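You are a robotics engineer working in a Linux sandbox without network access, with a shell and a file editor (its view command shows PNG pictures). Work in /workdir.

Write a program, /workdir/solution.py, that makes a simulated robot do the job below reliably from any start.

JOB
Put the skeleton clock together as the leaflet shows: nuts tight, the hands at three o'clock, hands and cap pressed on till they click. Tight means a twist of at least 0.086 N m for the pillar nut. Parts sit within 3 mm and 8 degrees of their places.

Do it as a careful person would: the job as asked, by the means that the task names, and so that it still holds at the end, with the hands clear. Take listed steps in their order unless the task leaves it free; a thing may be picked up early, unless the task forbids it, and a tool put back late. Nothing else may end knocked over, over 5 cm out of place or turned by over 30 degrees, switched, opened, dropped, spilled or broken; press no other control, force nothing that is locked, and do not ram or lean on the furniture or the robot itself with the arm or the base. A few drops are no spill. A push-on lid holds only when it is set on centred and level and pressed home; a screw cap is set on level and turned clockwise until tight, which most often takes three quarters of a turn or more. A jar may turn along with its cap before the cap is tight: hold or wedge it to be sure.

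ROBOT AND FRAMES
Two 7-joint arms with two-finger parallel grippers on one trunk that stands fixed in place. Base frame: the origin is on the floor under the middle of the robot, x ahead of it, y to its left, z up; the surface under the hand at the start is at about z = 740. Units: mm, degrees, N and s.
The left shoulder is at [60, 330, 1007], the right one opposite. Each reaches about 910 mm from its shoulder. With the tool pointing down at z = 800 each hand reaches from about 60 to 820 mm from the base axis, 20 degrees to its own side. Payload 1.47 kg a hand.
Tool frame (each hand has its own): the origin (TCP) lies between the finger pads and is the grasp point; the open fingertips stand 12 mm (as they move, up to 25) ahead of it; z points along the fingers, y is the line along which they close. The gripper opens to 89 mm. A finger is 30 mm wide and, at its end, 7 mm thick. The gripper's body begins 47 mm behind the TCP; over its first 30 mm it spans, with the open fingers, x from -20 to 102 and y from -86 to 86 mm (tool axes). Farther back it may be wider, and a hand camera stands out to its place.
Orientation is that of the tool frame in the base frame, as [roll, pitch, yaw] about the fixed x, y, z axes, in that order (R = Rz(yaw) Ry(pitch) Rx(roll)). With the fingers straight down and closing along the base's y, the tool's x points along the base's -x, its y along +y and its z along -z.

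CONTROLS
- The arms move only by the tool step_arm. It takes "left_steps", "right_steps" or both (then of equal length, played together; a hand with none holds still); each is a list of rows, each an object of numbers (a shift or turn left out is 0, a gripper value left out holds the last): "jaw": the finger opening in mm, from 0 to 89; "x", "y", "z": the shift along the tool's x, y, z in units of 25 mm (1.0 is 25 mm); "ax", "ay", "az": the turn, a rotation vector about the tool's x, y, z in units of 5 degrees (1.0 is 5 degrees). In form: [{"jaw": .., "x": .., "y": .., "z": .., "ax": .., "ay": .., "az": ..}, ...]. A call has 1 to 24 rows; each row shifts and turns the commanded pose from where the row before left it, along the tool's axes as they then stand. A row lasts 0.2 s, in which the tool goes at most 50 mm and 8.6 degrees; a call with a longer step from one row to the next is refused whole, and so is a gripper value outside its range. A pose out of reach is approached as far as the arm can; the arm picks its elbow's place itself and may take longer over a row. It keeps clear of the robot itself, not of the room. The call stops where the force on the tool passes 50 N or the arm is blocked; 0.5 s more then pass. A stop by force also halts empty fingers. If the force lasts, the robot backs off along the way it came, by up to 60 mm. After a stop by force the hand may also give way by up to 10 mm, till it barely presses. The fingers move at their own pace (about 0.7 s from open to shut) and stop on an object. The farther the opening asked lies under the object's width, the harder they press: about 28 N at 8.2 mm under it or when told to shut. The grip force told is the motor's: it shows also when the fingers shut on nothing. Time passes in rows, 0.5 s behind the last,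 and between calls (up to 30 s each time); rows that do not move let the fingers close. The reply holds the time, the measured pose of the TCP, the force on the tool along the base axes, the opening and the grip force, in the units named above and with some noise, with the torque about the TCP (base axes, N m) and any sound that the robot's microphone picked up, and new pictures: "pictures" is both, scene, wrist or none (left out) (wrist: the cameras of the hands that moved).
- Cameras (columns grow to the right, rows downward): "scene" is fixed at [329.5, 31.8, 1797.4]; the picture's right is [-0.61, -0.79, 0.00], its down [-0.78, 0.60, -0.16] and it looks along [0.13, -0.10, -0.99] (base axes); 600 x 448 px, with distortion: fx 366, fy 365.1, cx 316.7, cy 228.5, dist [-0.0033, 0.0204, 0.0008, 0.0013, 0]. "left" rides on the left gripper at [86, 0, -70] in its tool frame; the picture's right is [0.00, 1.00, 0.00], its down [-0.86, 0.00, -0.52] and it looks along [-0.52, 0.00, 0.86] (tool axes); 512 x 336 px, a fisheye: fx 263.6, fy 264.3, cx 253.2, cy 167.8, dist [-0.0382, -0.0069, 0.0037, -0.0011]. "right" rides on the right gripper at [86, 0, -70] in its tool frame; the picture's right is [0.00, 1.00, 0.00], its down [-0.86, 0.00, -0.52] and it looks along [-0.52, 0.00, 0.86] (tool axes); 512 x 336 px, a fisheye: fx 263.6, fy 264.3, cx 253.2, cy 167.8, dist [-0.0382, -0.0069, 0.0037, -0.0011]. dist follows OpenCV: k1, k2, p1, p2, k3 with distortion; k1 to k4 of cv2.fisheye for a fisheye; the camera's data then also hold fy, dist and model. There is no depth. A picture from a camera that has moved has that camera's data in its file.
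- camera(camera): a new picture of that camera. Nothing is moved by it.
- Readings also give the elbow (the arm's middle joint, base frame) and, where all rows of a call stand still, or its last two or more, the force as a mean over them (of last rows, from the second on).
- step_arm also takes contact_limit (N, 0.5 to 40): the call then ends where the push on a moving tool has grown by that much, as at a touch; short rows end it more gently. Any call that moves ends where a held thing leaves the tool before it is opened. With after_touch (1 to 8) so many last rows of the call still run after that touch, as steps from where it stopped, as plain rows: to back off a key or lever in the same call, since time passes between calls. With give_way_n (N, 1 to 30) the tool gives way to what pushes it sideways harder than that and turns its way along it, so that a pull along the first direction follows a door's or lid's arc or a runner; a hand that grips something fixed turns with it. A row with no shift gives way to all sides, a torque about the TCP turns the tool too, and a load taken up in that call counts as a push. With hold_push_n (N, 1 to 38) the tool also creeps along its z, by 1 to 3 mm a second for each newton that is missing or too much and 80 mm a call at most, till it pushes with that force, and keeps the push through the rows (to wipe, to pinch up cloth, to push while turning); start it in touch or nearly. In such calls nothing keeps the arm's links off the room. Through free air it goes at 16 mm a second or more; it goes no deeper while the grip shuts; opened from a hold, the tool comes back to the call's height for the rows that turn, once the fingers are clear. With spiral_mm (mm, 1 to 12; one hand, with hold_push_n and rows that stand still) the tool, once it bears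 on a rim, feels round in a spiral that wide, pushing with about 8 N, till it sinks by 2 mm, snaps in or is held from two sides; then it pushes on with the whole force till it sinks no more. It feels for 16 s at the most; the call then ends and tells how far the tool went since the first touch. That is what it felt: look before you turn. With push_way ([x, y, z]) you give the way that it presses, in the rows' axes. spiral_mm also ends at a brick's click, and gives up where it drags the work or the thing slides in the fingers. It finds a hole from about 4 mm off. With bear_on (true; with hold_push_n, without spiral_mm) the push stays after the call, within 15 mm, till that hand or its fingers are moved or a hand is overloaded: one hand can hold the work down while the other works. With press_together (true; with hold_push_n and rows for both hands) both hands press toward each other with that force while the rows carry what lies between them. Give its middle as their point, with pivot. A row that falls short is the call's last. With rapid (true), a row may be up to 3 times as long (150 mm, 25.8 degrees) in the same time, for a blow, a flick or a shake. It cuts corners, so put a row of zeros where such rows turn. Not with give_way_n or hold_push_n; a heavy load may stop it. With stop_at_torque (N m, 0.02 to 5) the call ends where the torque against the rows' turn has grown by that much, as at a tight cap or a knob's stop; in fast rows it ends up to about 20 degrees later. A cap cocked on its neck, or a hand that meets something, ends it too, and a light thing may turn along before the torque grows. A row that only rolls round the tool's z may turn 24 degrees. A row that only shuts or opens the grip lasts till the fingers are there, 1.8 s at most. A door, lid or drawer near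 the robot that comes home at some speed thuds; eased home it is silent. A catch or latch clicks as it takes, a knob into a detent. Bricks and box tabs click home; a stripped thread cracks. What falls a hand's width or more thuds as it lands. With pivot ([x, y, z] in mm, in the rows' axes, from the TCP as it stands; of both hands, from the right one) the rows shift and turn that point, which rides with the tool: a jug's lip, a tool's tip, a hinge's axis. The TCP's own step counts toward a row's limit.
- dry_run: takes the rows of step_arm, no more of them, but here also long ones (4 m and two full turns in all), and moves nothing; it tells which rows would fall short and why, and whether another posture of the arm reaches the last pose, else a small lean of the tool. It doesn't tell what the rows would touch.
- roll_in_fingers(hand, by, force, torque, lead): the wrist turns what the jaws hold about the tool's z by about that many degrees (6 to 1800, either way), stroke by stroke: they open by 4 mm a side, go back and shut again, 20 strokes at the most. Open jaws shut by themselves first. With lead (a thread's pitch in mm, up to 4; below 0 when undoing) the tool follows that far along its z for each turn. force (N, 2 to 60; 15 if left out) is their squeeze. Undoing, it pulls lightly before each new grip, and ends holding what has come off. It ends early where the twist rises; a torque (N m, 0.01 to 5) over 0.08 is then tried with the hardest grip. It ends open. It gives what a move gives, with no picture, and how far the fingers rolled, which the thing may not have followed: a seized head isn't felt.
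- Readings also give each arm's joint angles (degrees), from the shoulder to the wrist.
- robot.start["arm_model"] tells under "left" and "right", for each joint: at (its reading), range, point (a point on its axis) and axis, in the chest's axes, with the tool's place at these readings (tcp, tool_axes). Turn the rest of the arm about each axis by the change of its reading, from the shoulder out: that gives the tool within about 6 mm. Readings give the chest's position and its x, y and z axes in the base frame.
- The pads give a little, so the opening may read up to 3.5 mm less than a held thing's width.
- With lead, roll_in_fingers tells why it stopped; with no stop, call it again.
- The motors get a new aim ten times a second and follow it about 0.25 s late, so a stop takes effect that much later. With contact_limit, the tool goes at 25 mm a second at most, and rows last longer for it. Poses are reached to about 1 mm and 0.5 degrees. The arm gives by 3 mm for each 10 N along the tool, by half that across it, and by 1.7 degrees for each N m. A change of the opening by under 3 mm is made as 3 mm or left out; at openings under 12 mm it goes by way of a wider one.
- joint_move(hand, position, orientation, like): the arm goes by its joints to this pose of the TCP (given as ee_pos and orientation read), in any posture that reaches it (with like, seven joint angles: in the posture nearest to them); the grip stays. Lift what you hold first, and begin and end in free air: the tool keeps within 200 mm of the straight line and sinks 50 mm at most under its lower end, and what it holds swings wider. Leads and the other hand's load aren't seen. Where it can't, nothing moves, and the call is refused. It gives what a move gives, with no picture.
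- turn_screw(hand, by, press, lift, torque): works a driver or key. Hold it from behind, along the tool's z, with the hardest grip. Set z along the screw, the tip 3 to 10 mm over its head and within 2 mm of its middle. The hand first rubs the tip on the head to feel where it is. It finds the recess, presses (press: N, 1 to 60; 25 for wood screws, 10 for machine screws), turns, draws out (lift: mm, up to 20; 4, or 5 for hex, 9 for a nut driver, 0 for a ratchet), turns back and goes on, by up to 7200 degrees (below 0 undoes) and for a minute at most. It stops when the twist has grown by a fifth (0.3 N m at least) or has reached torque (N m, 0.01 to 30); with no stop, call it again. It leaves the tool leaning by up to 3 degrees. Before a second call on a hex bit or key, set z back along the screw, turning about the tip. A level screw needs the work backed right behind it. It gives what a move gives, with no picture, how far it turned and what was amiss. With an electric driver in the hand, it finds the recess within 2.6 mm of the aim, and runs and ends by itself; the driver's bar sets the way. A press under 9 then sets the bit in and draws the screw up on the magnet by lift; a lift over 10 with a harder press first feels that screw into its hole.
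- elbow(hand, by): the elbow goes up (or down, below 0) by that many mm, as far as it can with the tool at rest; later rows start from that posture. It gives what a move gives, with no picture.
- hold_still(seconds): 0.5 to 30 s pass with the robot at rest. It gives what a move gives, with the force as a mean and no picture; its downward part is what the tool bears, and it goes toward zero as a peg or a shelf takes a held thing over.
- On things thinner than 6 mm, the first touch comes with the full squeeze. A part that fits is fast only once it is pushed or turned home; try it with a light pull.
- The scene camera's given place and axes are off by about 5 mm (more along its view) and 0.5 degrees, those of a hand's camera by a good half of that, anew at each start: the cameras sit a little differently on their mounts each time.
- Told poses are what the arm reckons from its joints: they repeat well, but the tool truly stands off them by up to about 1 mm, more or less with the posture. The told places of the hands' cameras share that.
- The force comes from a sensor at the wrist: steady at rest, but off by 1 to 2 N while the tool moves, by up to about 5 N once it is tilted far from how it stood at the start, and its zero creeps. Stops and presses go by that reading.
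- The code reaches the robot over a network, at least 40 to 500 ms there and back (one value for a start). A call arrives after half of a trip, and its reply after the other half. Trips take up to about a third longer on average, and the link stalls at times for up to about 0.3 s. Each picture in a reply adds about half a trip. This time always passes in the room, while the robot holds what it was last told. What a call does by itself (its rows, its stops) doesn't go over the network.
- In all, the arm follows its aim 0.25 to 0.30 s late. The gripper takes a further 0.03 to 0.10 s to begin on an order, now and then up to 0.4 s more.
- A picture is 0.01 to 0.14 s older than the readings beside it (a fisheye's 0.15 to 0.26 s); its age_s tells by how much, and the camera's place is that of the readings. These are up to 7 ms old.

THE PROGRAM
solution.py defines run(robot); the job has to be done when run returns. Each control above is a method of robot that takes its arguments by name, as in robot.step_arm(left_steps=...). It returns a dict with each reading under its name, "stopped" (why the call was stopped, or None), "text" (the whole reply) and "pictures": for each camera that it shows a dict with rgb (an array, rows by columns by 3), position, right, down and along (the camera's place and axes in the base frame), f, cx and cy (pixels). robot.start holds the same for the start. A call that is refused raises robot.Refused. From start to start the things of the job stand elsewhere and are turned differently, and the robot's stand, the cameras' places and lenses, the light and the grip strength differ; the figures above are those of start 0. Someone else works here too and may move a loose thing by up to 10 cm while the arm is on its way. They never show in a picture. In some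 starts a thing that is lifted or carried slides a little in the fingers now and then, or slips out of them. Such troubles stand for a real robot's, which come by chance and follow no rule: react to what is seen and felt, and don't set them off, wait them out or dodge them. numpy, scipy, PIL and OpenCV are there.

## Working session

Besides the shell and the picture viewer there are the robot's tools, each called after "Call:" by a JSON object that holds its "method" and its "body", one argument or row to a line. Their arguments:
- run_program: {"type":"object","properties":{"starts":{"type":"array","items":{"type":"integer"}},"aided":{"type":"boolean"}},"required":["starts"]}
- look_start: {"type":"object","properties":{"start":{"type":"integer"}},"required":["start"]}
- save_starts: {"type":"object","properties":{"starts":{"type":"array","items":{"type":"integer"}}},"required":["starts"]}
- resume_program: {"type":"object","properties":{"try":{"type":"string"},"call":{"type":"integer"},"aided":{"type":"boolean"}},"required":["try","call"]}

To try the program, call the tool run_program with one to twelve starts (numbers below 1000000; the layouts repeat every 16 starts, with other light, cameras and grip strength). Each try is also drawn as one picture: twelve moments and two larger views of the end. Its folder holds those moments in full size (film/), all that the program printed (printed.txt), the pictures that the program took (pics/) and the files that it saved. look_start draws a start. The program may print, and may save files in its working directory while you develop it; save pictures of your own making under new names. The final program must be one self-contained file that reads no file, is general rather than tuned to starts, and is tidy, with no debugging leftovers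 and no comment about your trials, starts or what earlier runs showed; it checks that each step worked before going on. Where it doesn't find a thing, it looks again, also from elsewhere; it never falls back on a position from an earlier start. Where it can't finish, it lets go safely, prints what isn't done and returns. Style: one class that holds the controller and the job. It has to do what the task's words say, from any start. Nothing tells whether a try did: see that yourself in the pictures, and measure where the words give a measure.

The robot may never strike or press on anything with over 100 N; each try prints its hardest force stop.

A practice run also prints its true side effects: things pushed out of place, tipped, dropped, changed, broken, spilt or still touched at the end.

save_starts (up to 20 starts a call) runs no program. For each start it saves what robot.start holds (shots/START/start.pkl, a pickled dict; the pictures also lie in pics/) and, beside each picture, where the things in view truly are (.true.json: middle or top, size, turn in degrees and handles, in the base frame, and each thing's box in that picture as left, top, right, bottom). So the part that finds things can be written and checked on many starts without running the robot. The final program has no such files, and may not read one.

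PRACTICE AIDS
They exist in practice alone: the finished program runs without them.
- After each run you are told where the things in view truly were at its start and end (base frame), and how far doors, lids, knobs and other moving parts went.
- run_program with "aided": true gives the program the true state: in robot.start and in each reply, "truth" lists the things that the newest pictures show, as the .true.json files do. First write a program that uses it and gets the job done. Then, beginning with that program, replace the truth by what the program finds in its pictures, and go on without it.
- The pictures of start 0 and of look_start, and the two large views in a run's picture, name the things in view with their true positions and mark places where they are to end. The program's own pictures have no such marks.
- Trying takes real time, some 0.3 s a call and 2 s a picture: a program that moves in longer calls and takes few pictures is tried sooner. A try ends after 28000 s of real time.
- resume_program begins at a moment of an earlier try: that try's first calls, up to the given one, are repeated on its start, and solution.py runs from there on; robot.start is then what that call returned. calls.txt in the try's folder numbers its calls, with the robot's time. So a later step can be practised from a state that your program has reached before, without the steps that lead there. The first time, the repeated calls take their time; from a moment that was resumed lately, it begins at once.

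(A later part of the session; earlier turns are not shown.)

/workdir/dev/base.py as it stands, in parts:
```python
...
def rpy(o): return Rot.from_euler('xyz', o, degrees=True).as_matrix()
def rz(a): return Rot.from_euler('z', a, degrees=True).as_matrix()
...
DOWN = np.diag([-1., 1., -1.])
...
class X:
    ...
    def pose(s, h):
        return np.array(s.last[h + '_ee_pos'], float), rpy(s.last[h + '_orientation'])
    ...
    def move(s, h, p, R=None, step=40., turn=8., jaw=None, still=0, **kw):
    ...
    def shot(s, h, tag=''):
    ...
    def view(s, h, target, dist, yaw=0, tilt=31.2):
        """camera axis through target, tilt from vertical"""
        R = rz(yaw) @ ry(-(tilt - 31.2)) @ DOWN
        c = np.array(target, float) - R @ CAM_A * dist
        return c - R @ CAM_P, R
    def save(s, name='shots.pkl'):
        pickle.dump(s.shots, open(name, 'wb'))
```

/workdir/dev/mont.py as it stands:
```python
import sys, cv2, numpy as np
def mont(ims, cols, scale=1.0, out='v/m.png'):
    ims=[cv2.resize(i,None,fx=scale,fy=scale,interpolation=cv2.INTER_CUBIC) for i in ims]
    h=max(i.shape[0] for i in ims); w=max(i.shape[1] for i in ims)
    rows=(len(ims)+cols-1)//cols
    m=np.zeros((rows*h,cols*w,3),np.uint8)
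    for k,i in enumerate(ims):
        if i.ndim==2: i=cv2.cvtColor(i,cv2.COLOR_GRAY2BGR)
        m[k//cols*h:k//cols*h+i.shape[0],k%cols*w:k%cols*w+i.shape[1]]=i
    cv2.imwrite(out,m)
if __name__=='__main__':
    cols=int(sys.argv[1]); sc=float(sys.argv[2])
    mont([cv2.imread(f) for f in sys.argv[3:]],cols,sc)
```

View /workdir/v/m.png

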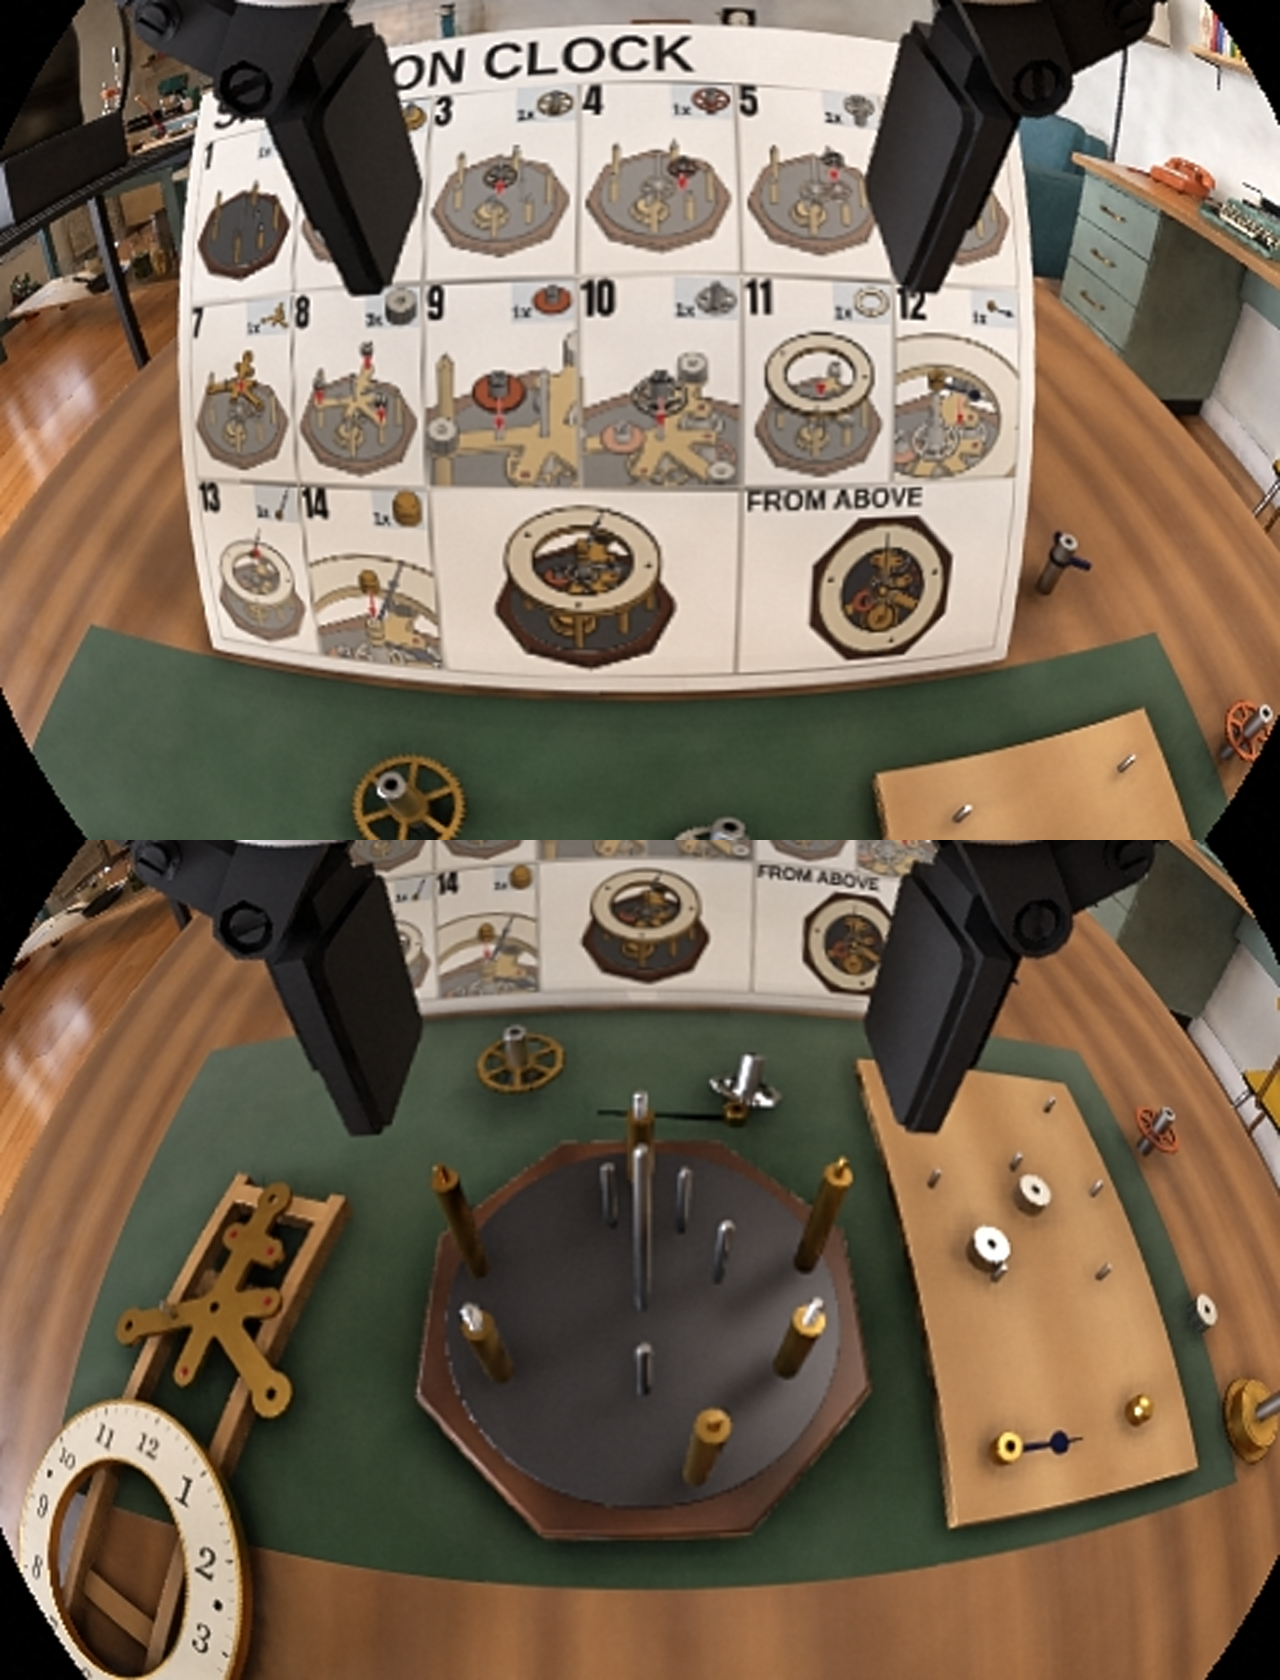

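```bash
cd /workdir; cat > /tmp/k.py <<'EOF'
import pickle, numpy as np
from scipy.spatial.transform import Rotation as Rot
np.set_printoptions(precision=2,suppress=True,linewidth=150)
def fk(m,q):
    R=np.eye(3);t=np.zeros(3);P=[];A=[]
    for p,a,d in zip(m['point'],m['axis'],np.array(q)-m['at']):
        p=np.array(p);a=np.array(a)/np.linalg.norm(a)
        P.append(R@p+t);A.append(R@a)
        Q=Rot.from_rotvec(a*np.radians(d)).as_matrix()
        t=t+R@(p-Q@p);R=R@Q
    return R@m['tcp']+t,R@np.array(m['tool_axes']).T,np.array(P),np.array(A)
for i in range(16):
    s=pickle.load(open(f'shots/{i}/start.pkl','rb'))
    print(i,s['left_ee_pos'],s['left_joint angles'],s['right_ee_pos'],s['right_joint angles'],s['chest position'])
    if i in(0,5):
        for h in ('left','right'):
            p,R,P,A=fk(s['arm_model'][h],np.zeros(7)); print(h,p,R.ravel());print(np.hstack([P,A]))
for i in range(16):
    s=pickle.load(open(f'shots/{i}/start.pkl','rb'))
    p=s['pictures']
    print(i,p['scene']['position'],p['scene']['f'],p['scene']['rgb'].shape,p['scene']['model'],'|',[(p[h]['f'],p[h]['cx'],p[h]['cy'],p[h]['model'],p[h]['rgb'].shape) for h in ('left','right')], (np.array(p['left']['position'])-s['left_ee_pos']),p['left']['along'])
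EOF
python3 /tmp/k.py
```

```text
0 [383.8, 76.6, 1057.3] [39.8, -13.1, -1.6, 115.9, -0.3, 77.4, -141.5] [581.1, -321.4, 1015.2] [114.6, -42.5, -88.2, 96.0, -42.5, 86.6, -150.0] [0.1, -0.1, 1007.0]
left [-41.08 329.84 882.36] [-1. -0. -0.  0. -1. -0. -0. -0.  1.]
[[ 60.   330.     0.     0.     0.    -1.  ]
 [ 60.   330.     0.     0.     1.     0.  ]
 [ 59.93 330.01 292.99   0.     0.    -1.  ]
 [112.46 330.02 293.05  -0.     1.     0.  ]
 [ 35.   329.94 635.57   0.     0.    -1.  ]
 [ 35.   329.94 635.57   0.     1.     0.  ]
 [-41.07 329.93 732.56   0.     0.    -1.  ]]
right [ -41.17 -329.98  882.36] [-1. -0. -0.  0. -1.  0. -0.  0.  1.]
[[  60.   -330.      0.      0.      0.      1.  ]
 [  60.   -330.      0.      0.      1.      0.  ]
 [  59.99 -330.05  293.02   -0.     -0.      1.  ]
 [ 112.46 -330.09  293.05    0.      1.      0.  ]
 [  34.89 -330.06  635.5    -0.     -0.      1.  ]
 [  34.89 -330.06  635.5     0.      1.      0.  ]
 [ -41.17 -329.97  732.56   -0.      0.      1.  ]]
1 [440.1, 143.6, 989.5] [39.7, -9.9, -12.8, 123.6, -2.4, 66.1, -151.9] [374.7, -114.5, 1067.4] [47.6, -19.4, -11.0, 119.6, -3.7, 79.5, -142.2] [-0.1, -0.0, 1007.0]
2 [434.5, 159.8, 998.4] [39.3, -12.6, -13.7, 124.6, -3.2, 67.7, -152.8] [437.0, -152.2, 992.3] [83.5, -18.9, -52.4, 124.0, -16.0, 68.7, -141.4] [-0.0, -0.2, 1006.9]
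3 [436.0, 155.7, 1056.4] [40.1, -13.0, -13.6, 115.5, -3.1, 77.1, -152.3] [431.4, -167.2, 1005.1] [82.7, -23.3, -51.3, 124.2, -19.0, 71.8, -140.1] [-0.0, -0.0, 1007.0]
4 [438.7, 145.0, 1063.5] [43.9, -11.6, -16.0, 113.0, -3.1, 78.3, -151.2] [437.5, -151.1, 1027.1] [83.3, -19.8, -50.5, 119.0, -15.7, 74.4, -141.3] [-0.1, -0.2, 1007.0]
5 [466.0, 224.2, 994.7] [80.4, -21.8, -58.3, 122.9, -19.6, 70.1, -149.0] [430.4, -169.7, 1028.5] [82.5, -24.4, -49.9, 121.2, -19.0, 75.9, -140.0] [0.1, 0.1, 1007.1]
left [-40.94 329.97 882.26] [-1. -0.  0.  0. -1.  0.  0.  0.  1.]
[[ 60.   330.     0.     0.     0.    -1.  ]
 [ 60.   330.     0.     0.     1.     0.  ]
 [ 60.02 330.04 293.05  -0.     0.    -1.  ]
 [112.53 330.   292.98   0.     1.    -0.  ]
 [ 35.06 330.02 635.4   -0.     0.    -1.  ]
 [ 35.06 330.02 635.4    0.     1.     0.  ]
 [-40.95 329.99 732.46  -0.    -0.    -1.  ]]
right [ -40.99 -329.97  882.31] [-1.  0.  0. -0. -1. -0.  0. -0.  1.]
[[  60.   -330.      0.      0.      0.      1.  ]
 [  60.   -330.      0.      0.      1.      0.  ]
 [  59.96 -330.04  292.98   -0.      0.      1.  ]
 [ 112.44 -330.01  293.03   -0.      1.     -0.  ]
 [  34.98 -330.04  635.55    0.      0.      1.  ]
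 [  34.98 -330.04  635.55   -0.      1.     -0.  ]
 [ -41.01 -329.95  732.51    0.     -0.      1.  ]]
6 [388.9, 251.5, 1091.5] [83.0, -45.9, -44.1, 120.0, -30.3, 95.6, -134.2] [458.0, -65.8, 1031.0] [28.4, -0.2, 5.2, 106.6, 0.0, 73.7, -146.5] [0.1, -0.0, 1007.0]
7 [413.1, 209.3, 1048.5] [37.9, -21.5, -15.8, 124.0, -5.9, 76.8, -155.5] [587.6, -228.1, 989.5] [-51.4, 41.3, 84.8, 95.6, -41.6, 82.4, -141.6] [0.1, -0.1, 1007.0]
8 [448.0, 116.0, 1037.7] [41.1, -7.1, -11.5, 112.9, -1.5, 74.1, -149.9] [436.4, -272.9, 1021.5] [90.3, -49.7, -58.1, 123.7, -40.6, 88.8, -134.7] [0.0, -0.1, 1006.9]
9 [446.6, 121.6, 991.2] [40.5, -6.7, -11.6, 120.2, -1.5, 66.4, -150.4] [399.8, -232.0, 1059.6] [76.3, -38.2, -43.8, 124.0, -25.5, 85.9, -138.7] [-0.0, -0.2, 1007.0]
10 [367.6, 281.3, 1074.5] [79.5, -53.8, -42.3, 126.2, -33.2, 97.6, -133.7] [388.2, -53.1, 1069.4] [35.6, -9.7, 4.1, 110.6, 0.7, 79.1, -140.4] [-0.0, 0.0, 1007.0]
11 [398.3, 234.5, 1058.0] [82.1, -42.6, -46.6, 124.2, -29.6, 88.3, -134.9] [500.3, -103.1, 999.6] [6.1, 4.0, 21.8, 107.1, -1.6, 69.2, -151.6] [0.0, -0.1, 1006.8]
12 [422.9, 187.0, 1033.3] [38.8, -17.9, -15.1, 123.5, -4.7, 73.8, -154.2] [412.6, -210.3, 1059.4] [79.3, -33.6, -46.0, 121.3, -23.6, 84.0, -138.8] [-0.2, 0.0, 1007.1]
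13 [430.5, 171.1, 1027.7] [39.3, -15.0, -14.3, 122.1, -3.9, 72.6, -153.2] [421.2, -192.0, 1033.5] [80.8, -29.7, -48.5, 123.2, -22.3, 78.3, -139.0] [0.2, 0.1, 1006.9]
14 [420.0, 195.5, 1060.4] [38.4, -19.1, -15.0, 120.2, -5.0, 78.4, -154.8] [444.1, -129.4, 993.8] [41.8, -8.0, -13.4, 121.0, -2.0, 66.8, -150.7] [0.1, 0.2, 1006.9]
15 [387.0, 252.7, 1050.1] [68.1, -39.6, -39.8, 128.3, -24.2, 84.8, -142.3] [443.3, -130.5, 988.5] [41.6, -8.1, -13.4, 121.9, -2.0, 66.0, -151.0] [-0.1, -0.1, 1006.9]
0 [ 329.5   31.8 1797.4] 366.0 (448, 600, 3) radial | [(263.6, 253.2, 167.8, 'fisheye', (336, 512, 3)), (263.6, 253.2, 167.8, 'fisheye', (336, 512, 3))] [-86.4  -0.6  70.2] [ 0.52  0.   -0.86]
1 [ 374.1  -87.6 1808.2] 508.8 (448, 600, 3) radial | [(263.6, 253.2, 167.8, 'fisheye', (336, 512, 3)), (263.6, 253.2, 167.8, 'fisheye', (336, 512, 3))] [-86.8  -0.4  70. ] [ 0.52  0.   -0.86]
2 [ 436.7  770.3 1420.5] 493.3 (448, 600, 3) radial | [(263.6, 253.2, 167.8, 'fisheye', (336, 512, 3)), (263.6, 253.2, 167.8, 'fisheye', (336, 512, 3))] [-86.6   0.2  70.3] [ 0.52  0.   -0.86]
3 [ 385.1   47.1 1792.8] 573.4 (448, 600, 3) radial | [(263.6, 253.2, 167.8, 'fisheye', (336, 512, 3)), (263.6, 253.2, 167.8, 'fisheye', (336, 512, 3))] [-86.3   0.2  70.4] [ 0.52  0.   -0.85]
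4 [ 221.9 -641.1 1370.5] 557.6 (448, 600, 3) radial | [(263.6, 253.2, 167.8, 'fisheye', (336, 512, 3)), (263.6, 253.2, 167.8, 'fisheye', (336, 512, 3))] [-86.1   0.3  70.3] [ 0.52 -0.   -0.86]
5 [ 337.9  255.9 1778.7] 585.7 (448, 600, 3) radial | [(263.6, 253.2, 167.8, 'fisheye', (336, 512, 3)), (263.6, 253.2, 167.8, 'fisheye', (336, 512, 3))] [-85.6  -0.1  70.1] [ 0.52  0.   -0.85]
6 [ 355.7  329.6 1805.8] 488.1 (448, 600, 3) radial | [(263.6, 253.2, 167.8, 'fisheye', (336, 512, 3)), (263.6, 253.2, 167.8, 'fisheye', (336, 512, 3))] [-86.5  -0.1  70.1] [ 0.52  0.   -0.85]
7 [ 252.2   39.3 1728.4] 602.9 (448, 600, 3) radial | [(263.6, 253.2, 167.8, 'fisheye', (336, 512, 3)), (263.6, 253.2, 167.8, 'fisheye', (336, 512, 3))] [-86.6  -0.3  70.2] [ 0.52  0.   -0.86]
8 [ 373.4 -196.2 1780.3] 571.8 (448, 600, 3) radial | [(263.6, 253.2, 167.8, 'fisheye', (336, 512, 3)), (263.6, 253.2, 167.8, 'fisheye', (336, 512, 3))] [-86.1  -0.3  70.2] [ 0.52  0.   -0.86]
9 [ 393.8 -347.4 1758.8] 517.4 (448, 600, 3) radial | [(263.6, 253.2, 167.8, 'fisheye', (336, 512, 3)), (263.6, 253.2, 167.8, 'fisheye', (336, 512, 3))] [-86.    0.2  69.9] [ 0.52  0.   -0.86]
10 [ 330.4  406.3 1765.1] 513.2 (448, 600, 3) radial | [(263.6, 253.2, 167.8, 'fisheye', (336, 512, 3)), (263.6, 253.2, 167.8, 'fisheye', (336, 512, 3))] [-86.5  -0.4  70.3] [ 0.52  0.   -0.86]
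11 [ 344.5  301.1 1780.7] 568.7 (448, 600, 3) radial | [(263.6, 253.2, 167.8, 'fisheye', (336, 512, 3)), (263.6, 253.2, 167.8, 'fisheye', (336, 512, 3))] [-87.2  -0.3  69.8] [ 0.52  0.   -0.85]
12 [ 224.2  282.3 2096.5] 621.5 (448, 600, 3) radial | [(263.6, 253.2, 167.8, 'fisheye', (336, 512, 3)), (263.6, 253.2, 167.8, 'fisheye', (336, 512, 3))] [-86.3   0.2  70.4] [ 0.52 -0.   -0.86]
13 [ 354.   -23.6 1805. ] 477.2 (448, 600, 3) radial | [(263.6, 253.2, 167.8, 'fisheye', (336, 512, 3)), (263.6, 253.2, 167.8, 'fisheye', (336, 512, 3))] [-86.1  -0.1  70.1] [ 0.52  0.   -0.86]
14 [ 373.8 -573.7 1596.3] 510.4 (448, 600, 3) radial | [(263.6, 253.2, 167.8, 'fisheye', (336, 512, 3)), (263.6, 253.2, 167.8, 'fisheye', (336, 512, 3))] [-86.6  -0.5  69.9] [ 0.52  0.   -0.86]
15 [ 279.5  271.4 1854.3] 540.2 (448, 600, 3) radial | [(263.6, 253.2, 167.8, 'fisheye', (336, 512, 3)), (263.6, 253.2, 167.8, 'fisheye', (336, 512, 3))] [-85.9  -0.1  70.4] [ 0.52  0.   -0.86]
```

```bash
cd /workdir; cat >> dev/base.py <<'EOF'

JP = np.array([[0,0,0],[0,0,0],[0,0,293],[52.5,0,293],[-25,0,635.5],[-25,0,635.5],[-101,0,732.5]],float)
JLO = np.array([-175,-116,-175,-3,-175,-95,-175.]); JHI = np.array([175,118,175,181,175,178,175.])
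SIDE = {'left': 1, 'right': -1}
def fk(h, q):
    R = np.eye(3); t = np.array([60., 330 * SIDE[h], 1007]); P = []; A = []
    for i in range(7):
        a = math.radians(q[i]); P.append(R @ JP[i] + t)
        if i % 2: 
            c, s = math.cos(a), math.sin(a); Q = np.array([[c,0,s],[0,1,0],[-s,0,c]]); A.append(R[:,1])
        else:
            a *= -SIDE[h]; c, s = math.cos(a), math.sin(a); Q = np.array([[c,-s,0],[s,c,0],[0,0,1]]); A.append(-SIDE[h]*R[:,2])
        t = t + R @ (JP[i] - Q @ JP[i]); R = R @ Q
    return R @ [-101, 0, 882.4] + t, R * [-1, -1, 1], np.array(P), np.array(A)
def ik(h, p, R):
    d = p - [60, 330 * SIDE[h], 1007]
    az = math.degrees(math.atan2(d[1], d[0]))
    q = np.array([-SIDE[h] * az, 25, 0, 90, 0, 65, 0.])
    R0 = fk(h, q)[1]; M = R0.T @ R
    q[6] = -SIDE[h] * math.degrees(math.atan2(M[1,0]-M[0,1], M[0,0]+M[1,1]))
    for it in range(60):
        pp, RR, P, A = fk(h, q)
        e = np.r_[p - pp, 200 * Rot.from_matrix(R @ RR.T).as_rotvec()]
        if np.linalg.norm(e) < .05: break
        J = np.vstack([np.cross(A, pp - P).T, 200 * A.T]); J[:, 2] = 0
        dq = np.degrees(np.linalg.solve(J.T @ J + 100 * np.eye(7), J.T @ e))
        q += dq * min(1, 20 / np.abs(dq).max())
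    q[6] = (q[6] + 180) % 360 - 180
    return q, np.linalg.norm(e)
def jmove(s, h, p, R):
    q, e = ik(h, np.array(p, float), R)
    try:
        s.last = s.r.joint_move(hand=h, position=[float(v) for v in p], orientation=[float(v) for v in Rot.from_matrix(R).as_euler('xyz', degrees=True)], like=[float(v) for v in np.clip(q, JLO, JHI)])
    except s.r.Refused as ex:
        print('REFUSED', ex, q.round(1), e); return False
    pp, Q = s.pose(h)
    print(h, 'jmove', np.round(p,1), 'err', (pp - p).round(2), np.degrees(Rot.from_matrix(Q @ R.T).as_rotvec()).round(2), 't', s.last['clock'], 'J', s.last[h + '_joint angles'], 'want', q.round(), round(e, 1), s.last['stopped'])
    return True
X.jmove = jmove
EOF
cat > /tmp/t.py <<'EOF'
import sys; sys.path.insert(0,'dev')
from base import *
s=pickle.load(open('shots/3/start.pkl','rb'))
for h in SIDE:
    p,R,_,_=fk(h,s[h+'_joint angles']); print(p,s[h+'_ee_pos'],Rot.from_matrix(R.T@rpy(s[h+'_orientation'])).as_rotvec())
    t=time.time(); print(ik(h,p,R),time.time()-t)
x=X.__new__(X)
for y in (-110,20,150):
  for z in (800,900,1000):
    for yaw,tilt in((0,55),(180,-40),(180,-55)):
      h='left' if y>0 else 'right'
      p,R=x.view(h,[790+(z-740)*.6,y,z],170,yaw,tilt); q,e=ik(h,p,R);print(y,z,yaw,tilt,p.round(),q.round(),round(e))
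EOF
python3 /tmp/t.py
cat > /tmp/t2.py <<'EOF'
import pickle,numpy as np,cv2
S=pickle.load(open('runs/003_start0/shots.pkl','rb'))
def ray(p,u,v):
    K=np.array([[p['f'],0,p['cx']],[0,p['fy'],p['cy']],[0,0,1]])
    xy=cv2.fisheye.undistortPoints(np.array([[[u,v]]],float),K,np.array(p['dist']))[0,0]
    d=xy[0]*p['right']+xy[1]*p['down']+p['along'];return d/np.linalg.norm(d)
p=S[1]
pts=[(212,648),(1005,660),(200,92)]
for u,v in pts:
    d=ray(p,511-u/2.5,335-v/2.5);print(p['position'],d,p['position']+d*(742-p['position'][2])/d[2])
s=pickle.load(open('shots/0/start.pkl','rb'))['pictures']['scene']
def sray(u,v):
    d=(u-s['cx'])/s['f']*s['right']+(v-s['cy'])/s['fy']*s['down']+s['along'];return d/np.linalg.norm(d)
d1=ray(p,511-200/2.5,335-92/2.5);d2=sray(135/1.5,180/1.5)
A=np.c_[d1,-d2];t=np.linalg.lstsq(A,s['position']-p['position'],rcond=None)[0];print(p['position']+t[0]*d1,s['position']+t[1]*d2)
EOF
python3 /tmp/t2.py
```

```text
[ 436.52029902  156.02492259 1056.52859335] [436.0, 155.7, 1056.4] [-0.00068097  0.0009373   0.00130298]
(array([ 2.47927357e+01, -1.25980274e+01,  0.00000000e+00,  1.15520364e+02,
        1.30794469e-02,  7.70120307e+01, -1.55035541e+02]), np.float64(0.002143308126094151)) 0.001689910888671875
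[ 431.57538526 -167.37256436 1005.12829612] [431.4, -167.2, 1005.1] [-9.95985716e-05  9.58390741e-04 -1.35521118e-03]
(array([ 2.36521260e+01, -1.35999078e+01,  0.00000000e+00,  1.24893322e+02,
       -2.92082751e-02,  6.86578510e+01, -1.56359608e+02]), np.float64(0.003321230224424011)) 0.0011551380157470703
-110 800 0 55 [ 794. -110.  868.] [  18.   51.    0.   66.  -11.   41. -155.] 0
-110 800 180 -40 [ 755. -110.  826.] [  21.   43.    0.   96. -144.   35.  156.] 0
-110 800 180 -55 [ 751. -110.  807.] [  24.   50.    0.  101. -152.   60.  166.] 0
-110 900 0 55 [ 854. -110.  968.] [  17.   74.    0.   10.   -7.   72. -162.] 24
-110 900 180 -40 [ 815. -110.  926.] [  17.   43.    0.   81. -130.   22.  138.] 0
-110 900 180 -55 [ 811. -110.  907.] [  21.   45.    0.   89. -150.   44.  159.] 0
-110 1000 0 55 [ 914. -110. 1068.] [  16.   68.    0.   10.   -6.   74. -164.] 93
-110 1000 180 -40 [ 875. -110. 1026.] [ 14.  49.   0.  62. -94.  13.  98.] 0
-110 1000 180 -55 [ 871. -110. 1007.] [  17.   48.    0.   68. -140.   27.  145.] 0
20 800 0 55 [794.  20. 868.] [  25.   63.    0.   44.  -13.   52. -149.] 0
20 800 180 -40 [755.  20. 826.] [  29.   49.    0.   86. -129.   36.  145.] 0
20 800 180 -55 [751.  20. 807.] [  32.   55.    0.   90. -141.   57.  159.] 0
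20 900 0 55 [854.  20. 968.] [  24.   74.    0.   10.   -9.   71. -156.] 50
20 900 180 -40 [815.  20. 926.] [  25.   49.    0.   72. -113.   26.  124.] 0
20 900 180 -55 [811.  20. 907.] [  28.   52.    0.   78. -137.   44.  149.] 0
20 1000 0 55 [ 914.   20. 1068.] [  22.   69.    0.   10.   -8.   73. -158.] 117
20 1000 180 -40 [ 875.   20. 1026.] [ 22.  57.   0.  49. -79.  21.  86.] 0
20 1000 180 -55 [ 871.   20. 1007.] [  24.   57.    0.   55. -124.   29.  129.] 0
150 800 0 55 [794. 150. 868.] [  15.   48.    0.   71.  -10.   38. -159.] 0
150 800 180 -40 [755. 150. 826.] [  18.   41.    0.  100. -150.   35.  161.] 0
150 800 180 -55 [751. 150. 807.] [  20.   48.    0.  105. -157.   61.  169.] 0
150 900 0 55 [854. 150. 968.] [  14.   73.    0.   10.   -6.   73. -165.] 16
150 900 180 -40 [815. 150. 926.] [  14.   41.    0.   83. -138.   20.  144.] 0
150 900 180 -55 [811. 150. 907.] [  17.   43.    0.   93. -155.   44.  163.] 0
150 1000 0 55 [ 914.  150. 1068.] [  13.   67.    0.   10.   -5.   74. -167.] 85
150 1000 180 -40 [ 875.  150. 1026.] [ 10.  47.   0.  64. -99.  10. 103.] 0
150 1000 180 -55 [ 871.  150. 1007.] [  14.   46.    0.   71. -147.   27.  151.] 0
[ 645.3  -28.9 1006.9] [ 0.40859425  0.61423985 -0.6751001 ] [805.62676635 212.11927599 742.        ]
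[ 645.3  -28.9 1006.9] [ 0.44675326 -0.51101347 -0.73435465] [ 806.45502044 -213.23527661  742.        ]
[ 645.3  -28.9 1006.9] [7.88786942e-01 6.14666649e-01 2.66837372e-04] [-7.82414655e+05 -6.10232762e+05  7.42000000e+02]
[ 952.89742333  210.79701757 1007.0040566 ] [ 953.94440087  209.45322833 1007.52952347]
```

```bash
cd /workdir; python3 - <<'EOF'
s=open('dev/base.py').read()
s=s.replace("""    q = np.array([-SIDE[h] * az, 25, 0, 90, 0, 65, 0.])
""","""    tl = math.degrees(math.atan2(R[:2, 2] @ d[:2] / np.linalg.norm(d[:2]), -R[2, 2]))
    q = np.array([-SIDE[h] * az, 40, 0, 80, 0, 60 - tl, 0.])
    if abs(q[5]) < 15: q[5] = math.copysign(15, q[5])
""")
open('dev/base.py','w').write(s)
EOF
cat > dev/e2.py <<'EOF'
def run(robot):
    x = X(robot)
    x.jmove('left', [250, 450, 1050], rz(100)@DOWN)
    x.jmove('right', [550, -200, 1050], rz(180)@DOWN)
    p, R = x.view('right', [860, -100, 860], 250, 180, -61)
    x.jmove('right', p, R)
    for s in (235,150,65):
        for y in (-140, 0, 140):
            p, R = x.view('right', [806+s*.485, y, 742+s*.875], 152, 180, -61)
            x.move('right', p, R, still=2)
            x.shot('right', 'leaf')
    p, R = x.view('right', [860, -100, 860], 300, 180, -61)
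    x.move('right', p, R, still=2)
    x.jmove('right', [550, -100, 1000], rz(60)@DOWN)
    for yaw in (50, 95, 140, 185, 230, 275, 320, 359):
        for tilt,d in ((31.2,205),(5,190),(50,200)):
            p, R = x.view('right', [582, 1, 805], d, yaw, tilt)
            if ik('right',p,R)[1]>1: continue
            x.move('right', p, R, still=2)
            x.shot('right', 'back')
    x.save()
EOF
cat dev/base.py dev/e2.py > solution.py
```

```text
(no output)
```

Call:
{"method": "run_program", "body": {
  "starts": [0]
}}

```text
start 0: the program ran to its end; ended at 88 s after 63 calls; force stops 0; side effects: none; picture: runs/004_start0/film.png
truly, at the start (base frame, mm): clock back middle [582.0, 1.0, 797.0], turned -89.0 degrees; spring barrel middle [504.0, -353.0, 760.0], turned 40.0 degrees; great wheel middle [731.0, 69.0, 759.0], turned -179.0 degrees; copper wheel middle [704.0, -343.0, 759.0], turned 164.0 degrees; escape wheel middle [366.0, -130.0, 759.0], turned 153.0 degrees; blued anchor middle [850.0, -263.0, 759.0], turned -68.0 degrees; front plate middle [595.0, 205.0, 760.0], turned -104.0 degrees; small wheel middle [385.0, 11.0, 747.0], turned -152.0 degrees; hour wheel middle [719.0, -56.0, 756.0], turned -81.0 degrees; enamel dial middle [439.0, 245.0, 756.0], turned -104.0 degrees; pillar nut middle [612.0, -166.0, 753.0], turned -169.0 degrees; pillar nut middle [647.0, -207.0, 753.0], turned -146.0 degrees; pillar nut middle [575.0, -328.0, 746.0], turned -90.0 degrees; hour hand middle [514.0, -173.0, 752.0], turned -90.0 degrees; minute hand middle [704.0, -14.0, 744.0], turned -3.0 degrees; centre cap middle [522.0, -240.0, 755.0], turned 174.0 degrees
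truly, at the end (base frame, mm): clock back middle [579.0, 65.0, 797.0], turned -84.0 degrees; spring barrel middle [504.0, -353.0, 760.0], turned 40.0 degrees; great wheel middle [731.0, 69.0, 759.0], turned -179.0 degrees; copper wheel middle [704.0, -343.0, 759.0], turned 164.0 degrees; escape wheel middle [366.0, -130.0, 759.0], turned 153.0 degrees; blued anchor middle [850.0, -263.0, 759.0], turned -68.0 degrees; front plate middle [596.0, 208.0, 760.0], turned -106.0 degrees; small wheel middle [385.0, 11.0, 747.0], turned -152.0 degrees; hour wheel middle [719.0, -56.0, 756.0], turned -81.0 degrees; enamel dial middle [438.0, 245.0, 756.0], turned -104.0 degrees; pillar nut middle [612.0, -166.0, 753.0], turned -169.0 degrees; pillar nut middle [647.0, -207.0, 753.0], turned -146.0 degrees; pillar nut middle [575.0, -328.0, 746.0], turned -90.0 degrees; hour hand middle [514.0, -173.0, 752.0], turned -90.0 degrees; minute hand middle [704.0, -14.0, 744.0], turned -3.0 degrees; centre cap middle [522.0, -240.0, 755.0], turned 174.0 degrees
0, -0.2]
right move [579.4  30.4 893.5] err [0.28 0.46 0.21] [-0.21  0.07  0.06] t 45.3 J [43.5, 54.8, -1.4, 47.5, -19.5, 94.3, 128.8] F [-0.1, -0.1, 0.4]
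right move [586.3 -48.2 894.9] err [-0.3  -0.05 -0.69] [ 0.21 -0.08  0.27] t 48.1 J [10.1, 24.8, 14.5, 100.0, 15.5, 50.8, 98.4] F [0.6, -0.7, 0.0]
right move [597.6 -12.1 910.3] err [-0.48 -0.03  0.33] [-0.01  0.14 -0.1 ] t 50.9 J [19.9, 33.8, 14.7, 80.5, -8.8, 67.0, 75.8] F [0.3, 0.0, 0.1]
right move [559.4  20.  893.5] err [-0.06 -0.1  -0.19] [-0.06 -0.21 -0.16] t 53.3 J [38.1, 28.9, 6.5, 93.4, -34.6, 59.6, 102.2] F [-0.1, -0.2, 0.2]
right move [619.8 -30.7 894.9] err [ 0.5   0.32 -0.29] [0.06 0.21 0.33] t 56.0 J [11.4, 46.7, 18.4, 63.0, 3.9, 80.1, 64.0] F [0.4, -0.5, 0.1]
right move [602.3   2.8 910.3] err [-0.16 -0.07  0.12] [-0.13  0.29 -0.2 ] t 59.0 J [15.7, 38.0, 23.2, 75.5, -14.9, 69.7, 34.9] F [-0.2, 0.3, 0.1]
right move [552.6  -1.6 893.5] err [ 0.44 -0.02 -0.49] [ 0.11 -0.19 -0.16] t 61.3 J [21.1, 16.6, 15.5, 116.9, -37.8, 28.9, 60.8] F [-0.2, -0.1, 0.1]
right move [595.1  16.6 910.3] err [0.33 0.72 0.33] [ 0.01 -0.14 -0.  ] t 64.2 J [13.1, 39.4, 29.4, 75.2, -19.4, 70.1, -6.6] F [-0.1, -0.2, 0.2]
right move [563.  -21.6 893.5] err [-0.7  -0.96 -0.49] [-0.08  0.06  0.2 ] t 66.5 J [-9.4, 18.8, 40.1, 121.5, -5.5, 19.8, -18.8] F [0.4, -0.3, 0.1]
right move [580.2  21.3 910.3] err [ 0.57 -0.06  0.23] [0.1  0.01 0.  ] t 69.5 J [7.8, 39.4, 37.8, 78.6, -24.4, 70.1, -47.5] F [0.1, -0.2, -0.1]
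right move [584.6 -28.4 893.5] err [-0.18  0.34  0.51] [-0.   0.  -0.1] t 71.8 J [-22.5, 37.2, 54.2, 101.8, -6.4, 45.6, -67.7] F [0.4, 0.0, 0.3]
right move [577.7  50.2 894.9] err [ 0.3  -0.15  0.01] [-0.19 -0.11  0.23] t 74.5 J [28.9, 54.4, 28.5, 50.9, -36.4, 93.0, -43.2] F [0.3, 0.1, 0.2]
right move [566.4  14.1 910.3] err [-0.12  0.63 -0.38] [-0.08  0.06 -0.1 ] t 77.4 J [1.6, 38.8, 45.4, 83.5, -28.4, 69.6, -89.3] F [0.1, 0.0, -0.5]
right move [604.6 -18.  893.5] err [ 0.26 -0.4   0.21] [ 0.   -0.13 -0.04] t 79.7 J [-4.4, 56.1, 49.0, 62.1, -14.2, 83.4, -105.7] F [0.0, -0.4, 0.1]
right move [544.2  32.7 894.9] err [-0.4  -0.02  0.21] [0.13 0.15 0.1 ] t 82.4 J [12.1, 34.2, 39.9, 91.3, -43.9, 67.2, -73.6] F [0.2, -0.6, 0.1]
right move [561.7   1.4 910.3] err [-0.27 -0.25 -0.07] [ 0.2 -0.2  0. ] t 85.2 J [-5.1, 38.8, 52.2, 87.5, -32.0, 69.2, -126.6] F [0.0, -0.5, 0.0]
right move [532.7   1.9 894.9] err [ 0.33 -0.16  0.11] [-0.37  0.31 -0.23] t 87.3 J [-7.2, 24.5, 50.5, 111.2, -44.5, 46.5, -110.8] F [0.3, -0.3, 0.3]
```

```bash
cd /workdir; head -16 runs/004_start0/printed.txt | cut -c1-220; cat > dev/vis0.py <<'EOF'
import numpy as np, cv2, pickle, sys
sys.path.insert(0,'/workdir/dev')
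from mont import mont
def proj(p,X):
    X=np.asarray(X,float)-p['position']
    x,y,z=X@p['right'],X@p['down'],X@p['along']
    if p['model']=='fisheye':
        r=np.hypot(x,y)+1e-9;t=np.arctan2(r,z);k=p['dist'];t2=t*t
        s=t*(1+t2*(k[0]+t2*(k[1]+t2*(k[2]+t2*k[3]))))/r
        return np.stack([p['cx']+p['f']*x*s,p['cy']+p['fy']*y*s],-1)
    x=x/z;y=y/z;k1,k2,p1,p2,k3=p['dist'];r2=x*x+y*y;s=1+r2*(k1+r2*(k2+r2*k3))
    return np.stack([p['cx']+p['f']*(x*s+2*p1*x*y+p2*(r2+2*x*x)),p['cy']+p['fy']*(y*s+p1*(r2+2*y*y)+2*p2*x*y)],-1)
def plane(p,o,u,v,w,h,res):
    a,b=np.meshgrid((np.arange(int(w/res))+.5)*res-w/2,(np.arange(int(h/res))+.5)*res-h/2)
    uv=proj(p,np.array(o)+a[...,None]*np.array(u)+b[...,None]*np.array(v)).astype(np.float32)
    return cv2.remap(p['rgb'][...,::-1],uv[...,0],uv[...,1],cv2.INTER_CUBIC)
EOF
python3 - <<'EOF'
import sys; sys.path.insert(0,'dev')
from vis0 import *
S=pickle.load(open('runs/004_start0/shots.pkl','rb'))
ims=[]
k=0
for s in (235,150,65):
    for y in (-140,0,140):
        ims.append(plane(S[k],[806+(s-5)*.485,y,742+(s-5)*.875],[0,-1,0],[-.485,0,-.875],150,95,.24));k+=1
ims=[ims[i] for i in (2,1,0,5,4,3,8,7,6)]
mont(ims,3,1)
EOF
```

```text
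left jmove [ 250  450 1050] err [-0.4  0.  -0.3] [-0.21  0.06  0.2 ] t 2.4 J [-29.3, -51.4, -2.0, 143.3, -1.4, 88.2, -110.3] want [ -32.  -51.    0.  143.   -0.   88. -112.] 0.0 None
right jmove [ 550 -200 1050] err [ 0.   0.3 -0.2] [ 0.1 -0.1 -0.1] t 6.6 J [15.3, 5.3, -0.4, 97.1, 0.1, 77.5, 14.9] want [15.  5.  0. 97.  0. 78. 15.] 0.0 None
right jmove [ 714.7 -100.   898.1] err [-0.08 -0.   -0.42] [0.08 0.2  0.2 ] t 10.2 J [85.3, 112.6, -86.4, 115.9, 14.5, -30.4, 99.9] want [ 31.  61.   0.  98.  32. -74. -11.] 0.0 None
right move [ 860.3 -140.   938.2] err [-0.33 -0.8   1.03] [-0.23 -0.19 -0.2 ] t 12.2 J [53.3, 104.7, -94.7, 80.1, 16.8, -25.9, 89.2] F [-0.5, 0.0, 0.3]
right move [860.3   0.  938.2] err [-0.23  0.3   0.03] [ 0.11  0.2  -0.2 ] t 14.5 J [54.9, 105.1, -101.2, 60.4, 20.6, -3.5, 88.3] F [-0.4, 0.0, 0.2]
right move [860.3 140.  938.2] err [ -1.83 -59.1    1.13] [0.07 0.   0.2 ] t 16.3 J [40.0, 98.9, -109.9, 21.2, 11.8, 20.3, 99.9] F [-0.3, 0.4, 0.7]
right move [ 819.1 -140.   863.8] err [-0.31 -0.6  -0.5 ] [-0.23 -0.09 -0.  ] t 19.4 J [60.9, 118.4, -95.4, 89.0, 25.1, -25.7, 94.7] F [-0.3, -0.1, 0.3]
STOP stopped in row 4 (right hand): the arm was blocked (hand on something outside); the commanded pose is now the measured one
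right move [819.1   0.  863.8] err [  4.09 -85.7    8.6 ] [ 0.11 -0.6  -1.3 ] t 21.1 J [62.9, 116.4, -95.7, 82.1, 31.4, -16.3, 86.3] F [-0.7, 0.1, 0.2]
STOP stopped in row 5 (right hand): the arm was blocked; the commanded pose is now the measured one
right move [819.1 140.  863.8] err [   7.89 -140.9    19.7 ] [ 0.61 -1.56 -1.59] t 23.1 J [61.3, 117.7, -106.3, 68.9, 33.3, -0.9, 89.0] F [-0.8, 0.4, 0.7]
STOP stopped in row 2 (right hand): the arm was blocked (hand on something outside); the commanded pose is now the measured one
right move [ 777.9 -140.   789.4] err [ 45.72 128.5   91.38] [ 0.83 -1.72 -1.68] t 26.7 J [61.5, 81.9, -64.8, 65.1, -101.0, 22.9, 173.5] F [-0.2, 0.0, -0.2]
STOP stopped in row 3 (right hand): the arm was blocked; the commanded pose is now the measured one
right move [777.9   0.  789.4] err [ 42.42 -11.4   98.58] [ 1.17 -3.59 -1.58] t 28.2 J [62.1, 80.6, -63.1, 66.7, -103.5, 26.2, 174.8] F [-0.4, 0.3, 0.1]
STOP stopped in row 2 (right hand): the arm was blocked; the commanded pose is now the measured one
```

View /workdir/v/m.png

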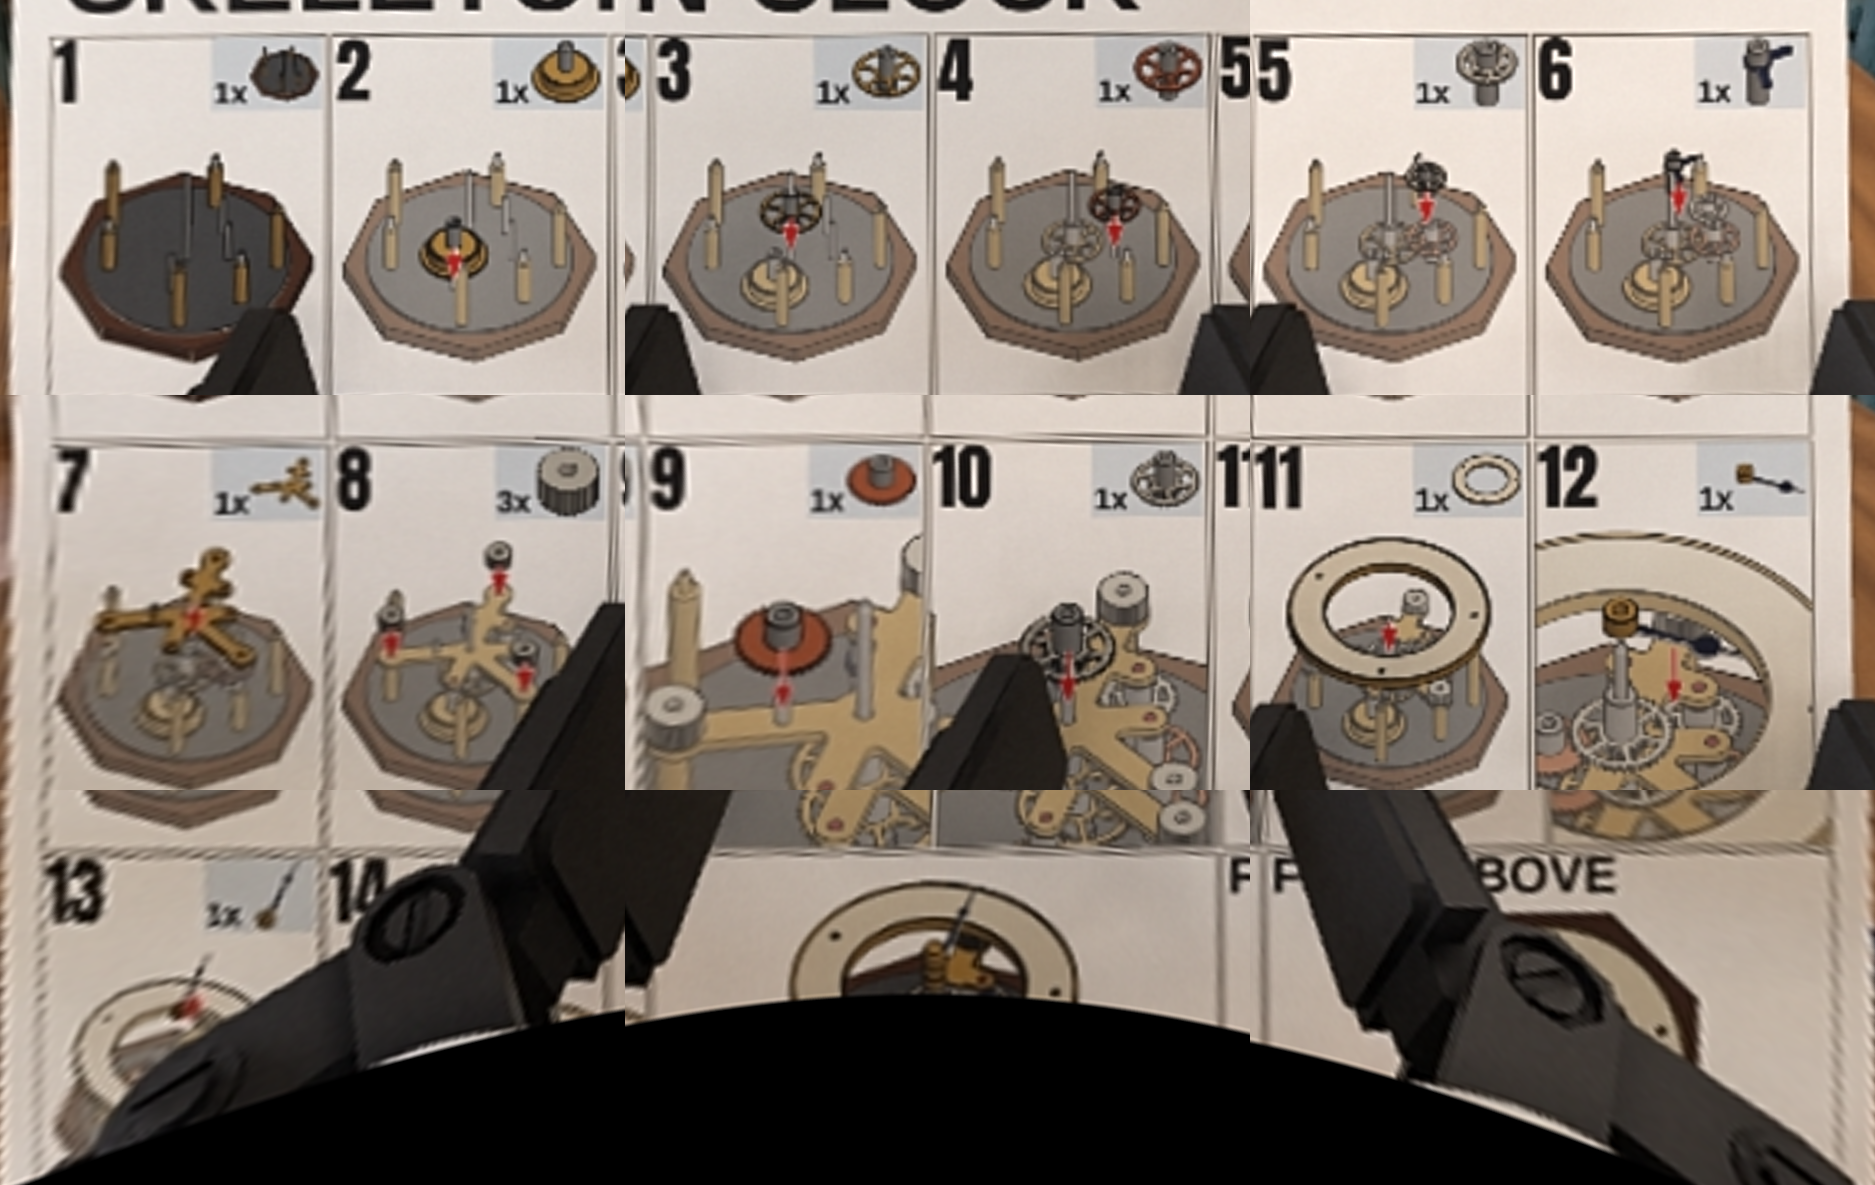

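```bash
cd /workdir; python3 - <<'EOF'
import sys; sys.path.insert(0,'dev')
from vis0 import *
S=pickle.load(open('runs/004_start0/shots.pkl','rb'))
print(len(S))
mont([S[i]['rgb'][::-1,::-1,::-1] for i in (9,12,14,26)],2,1.8)
EOF
```

```text
29
```

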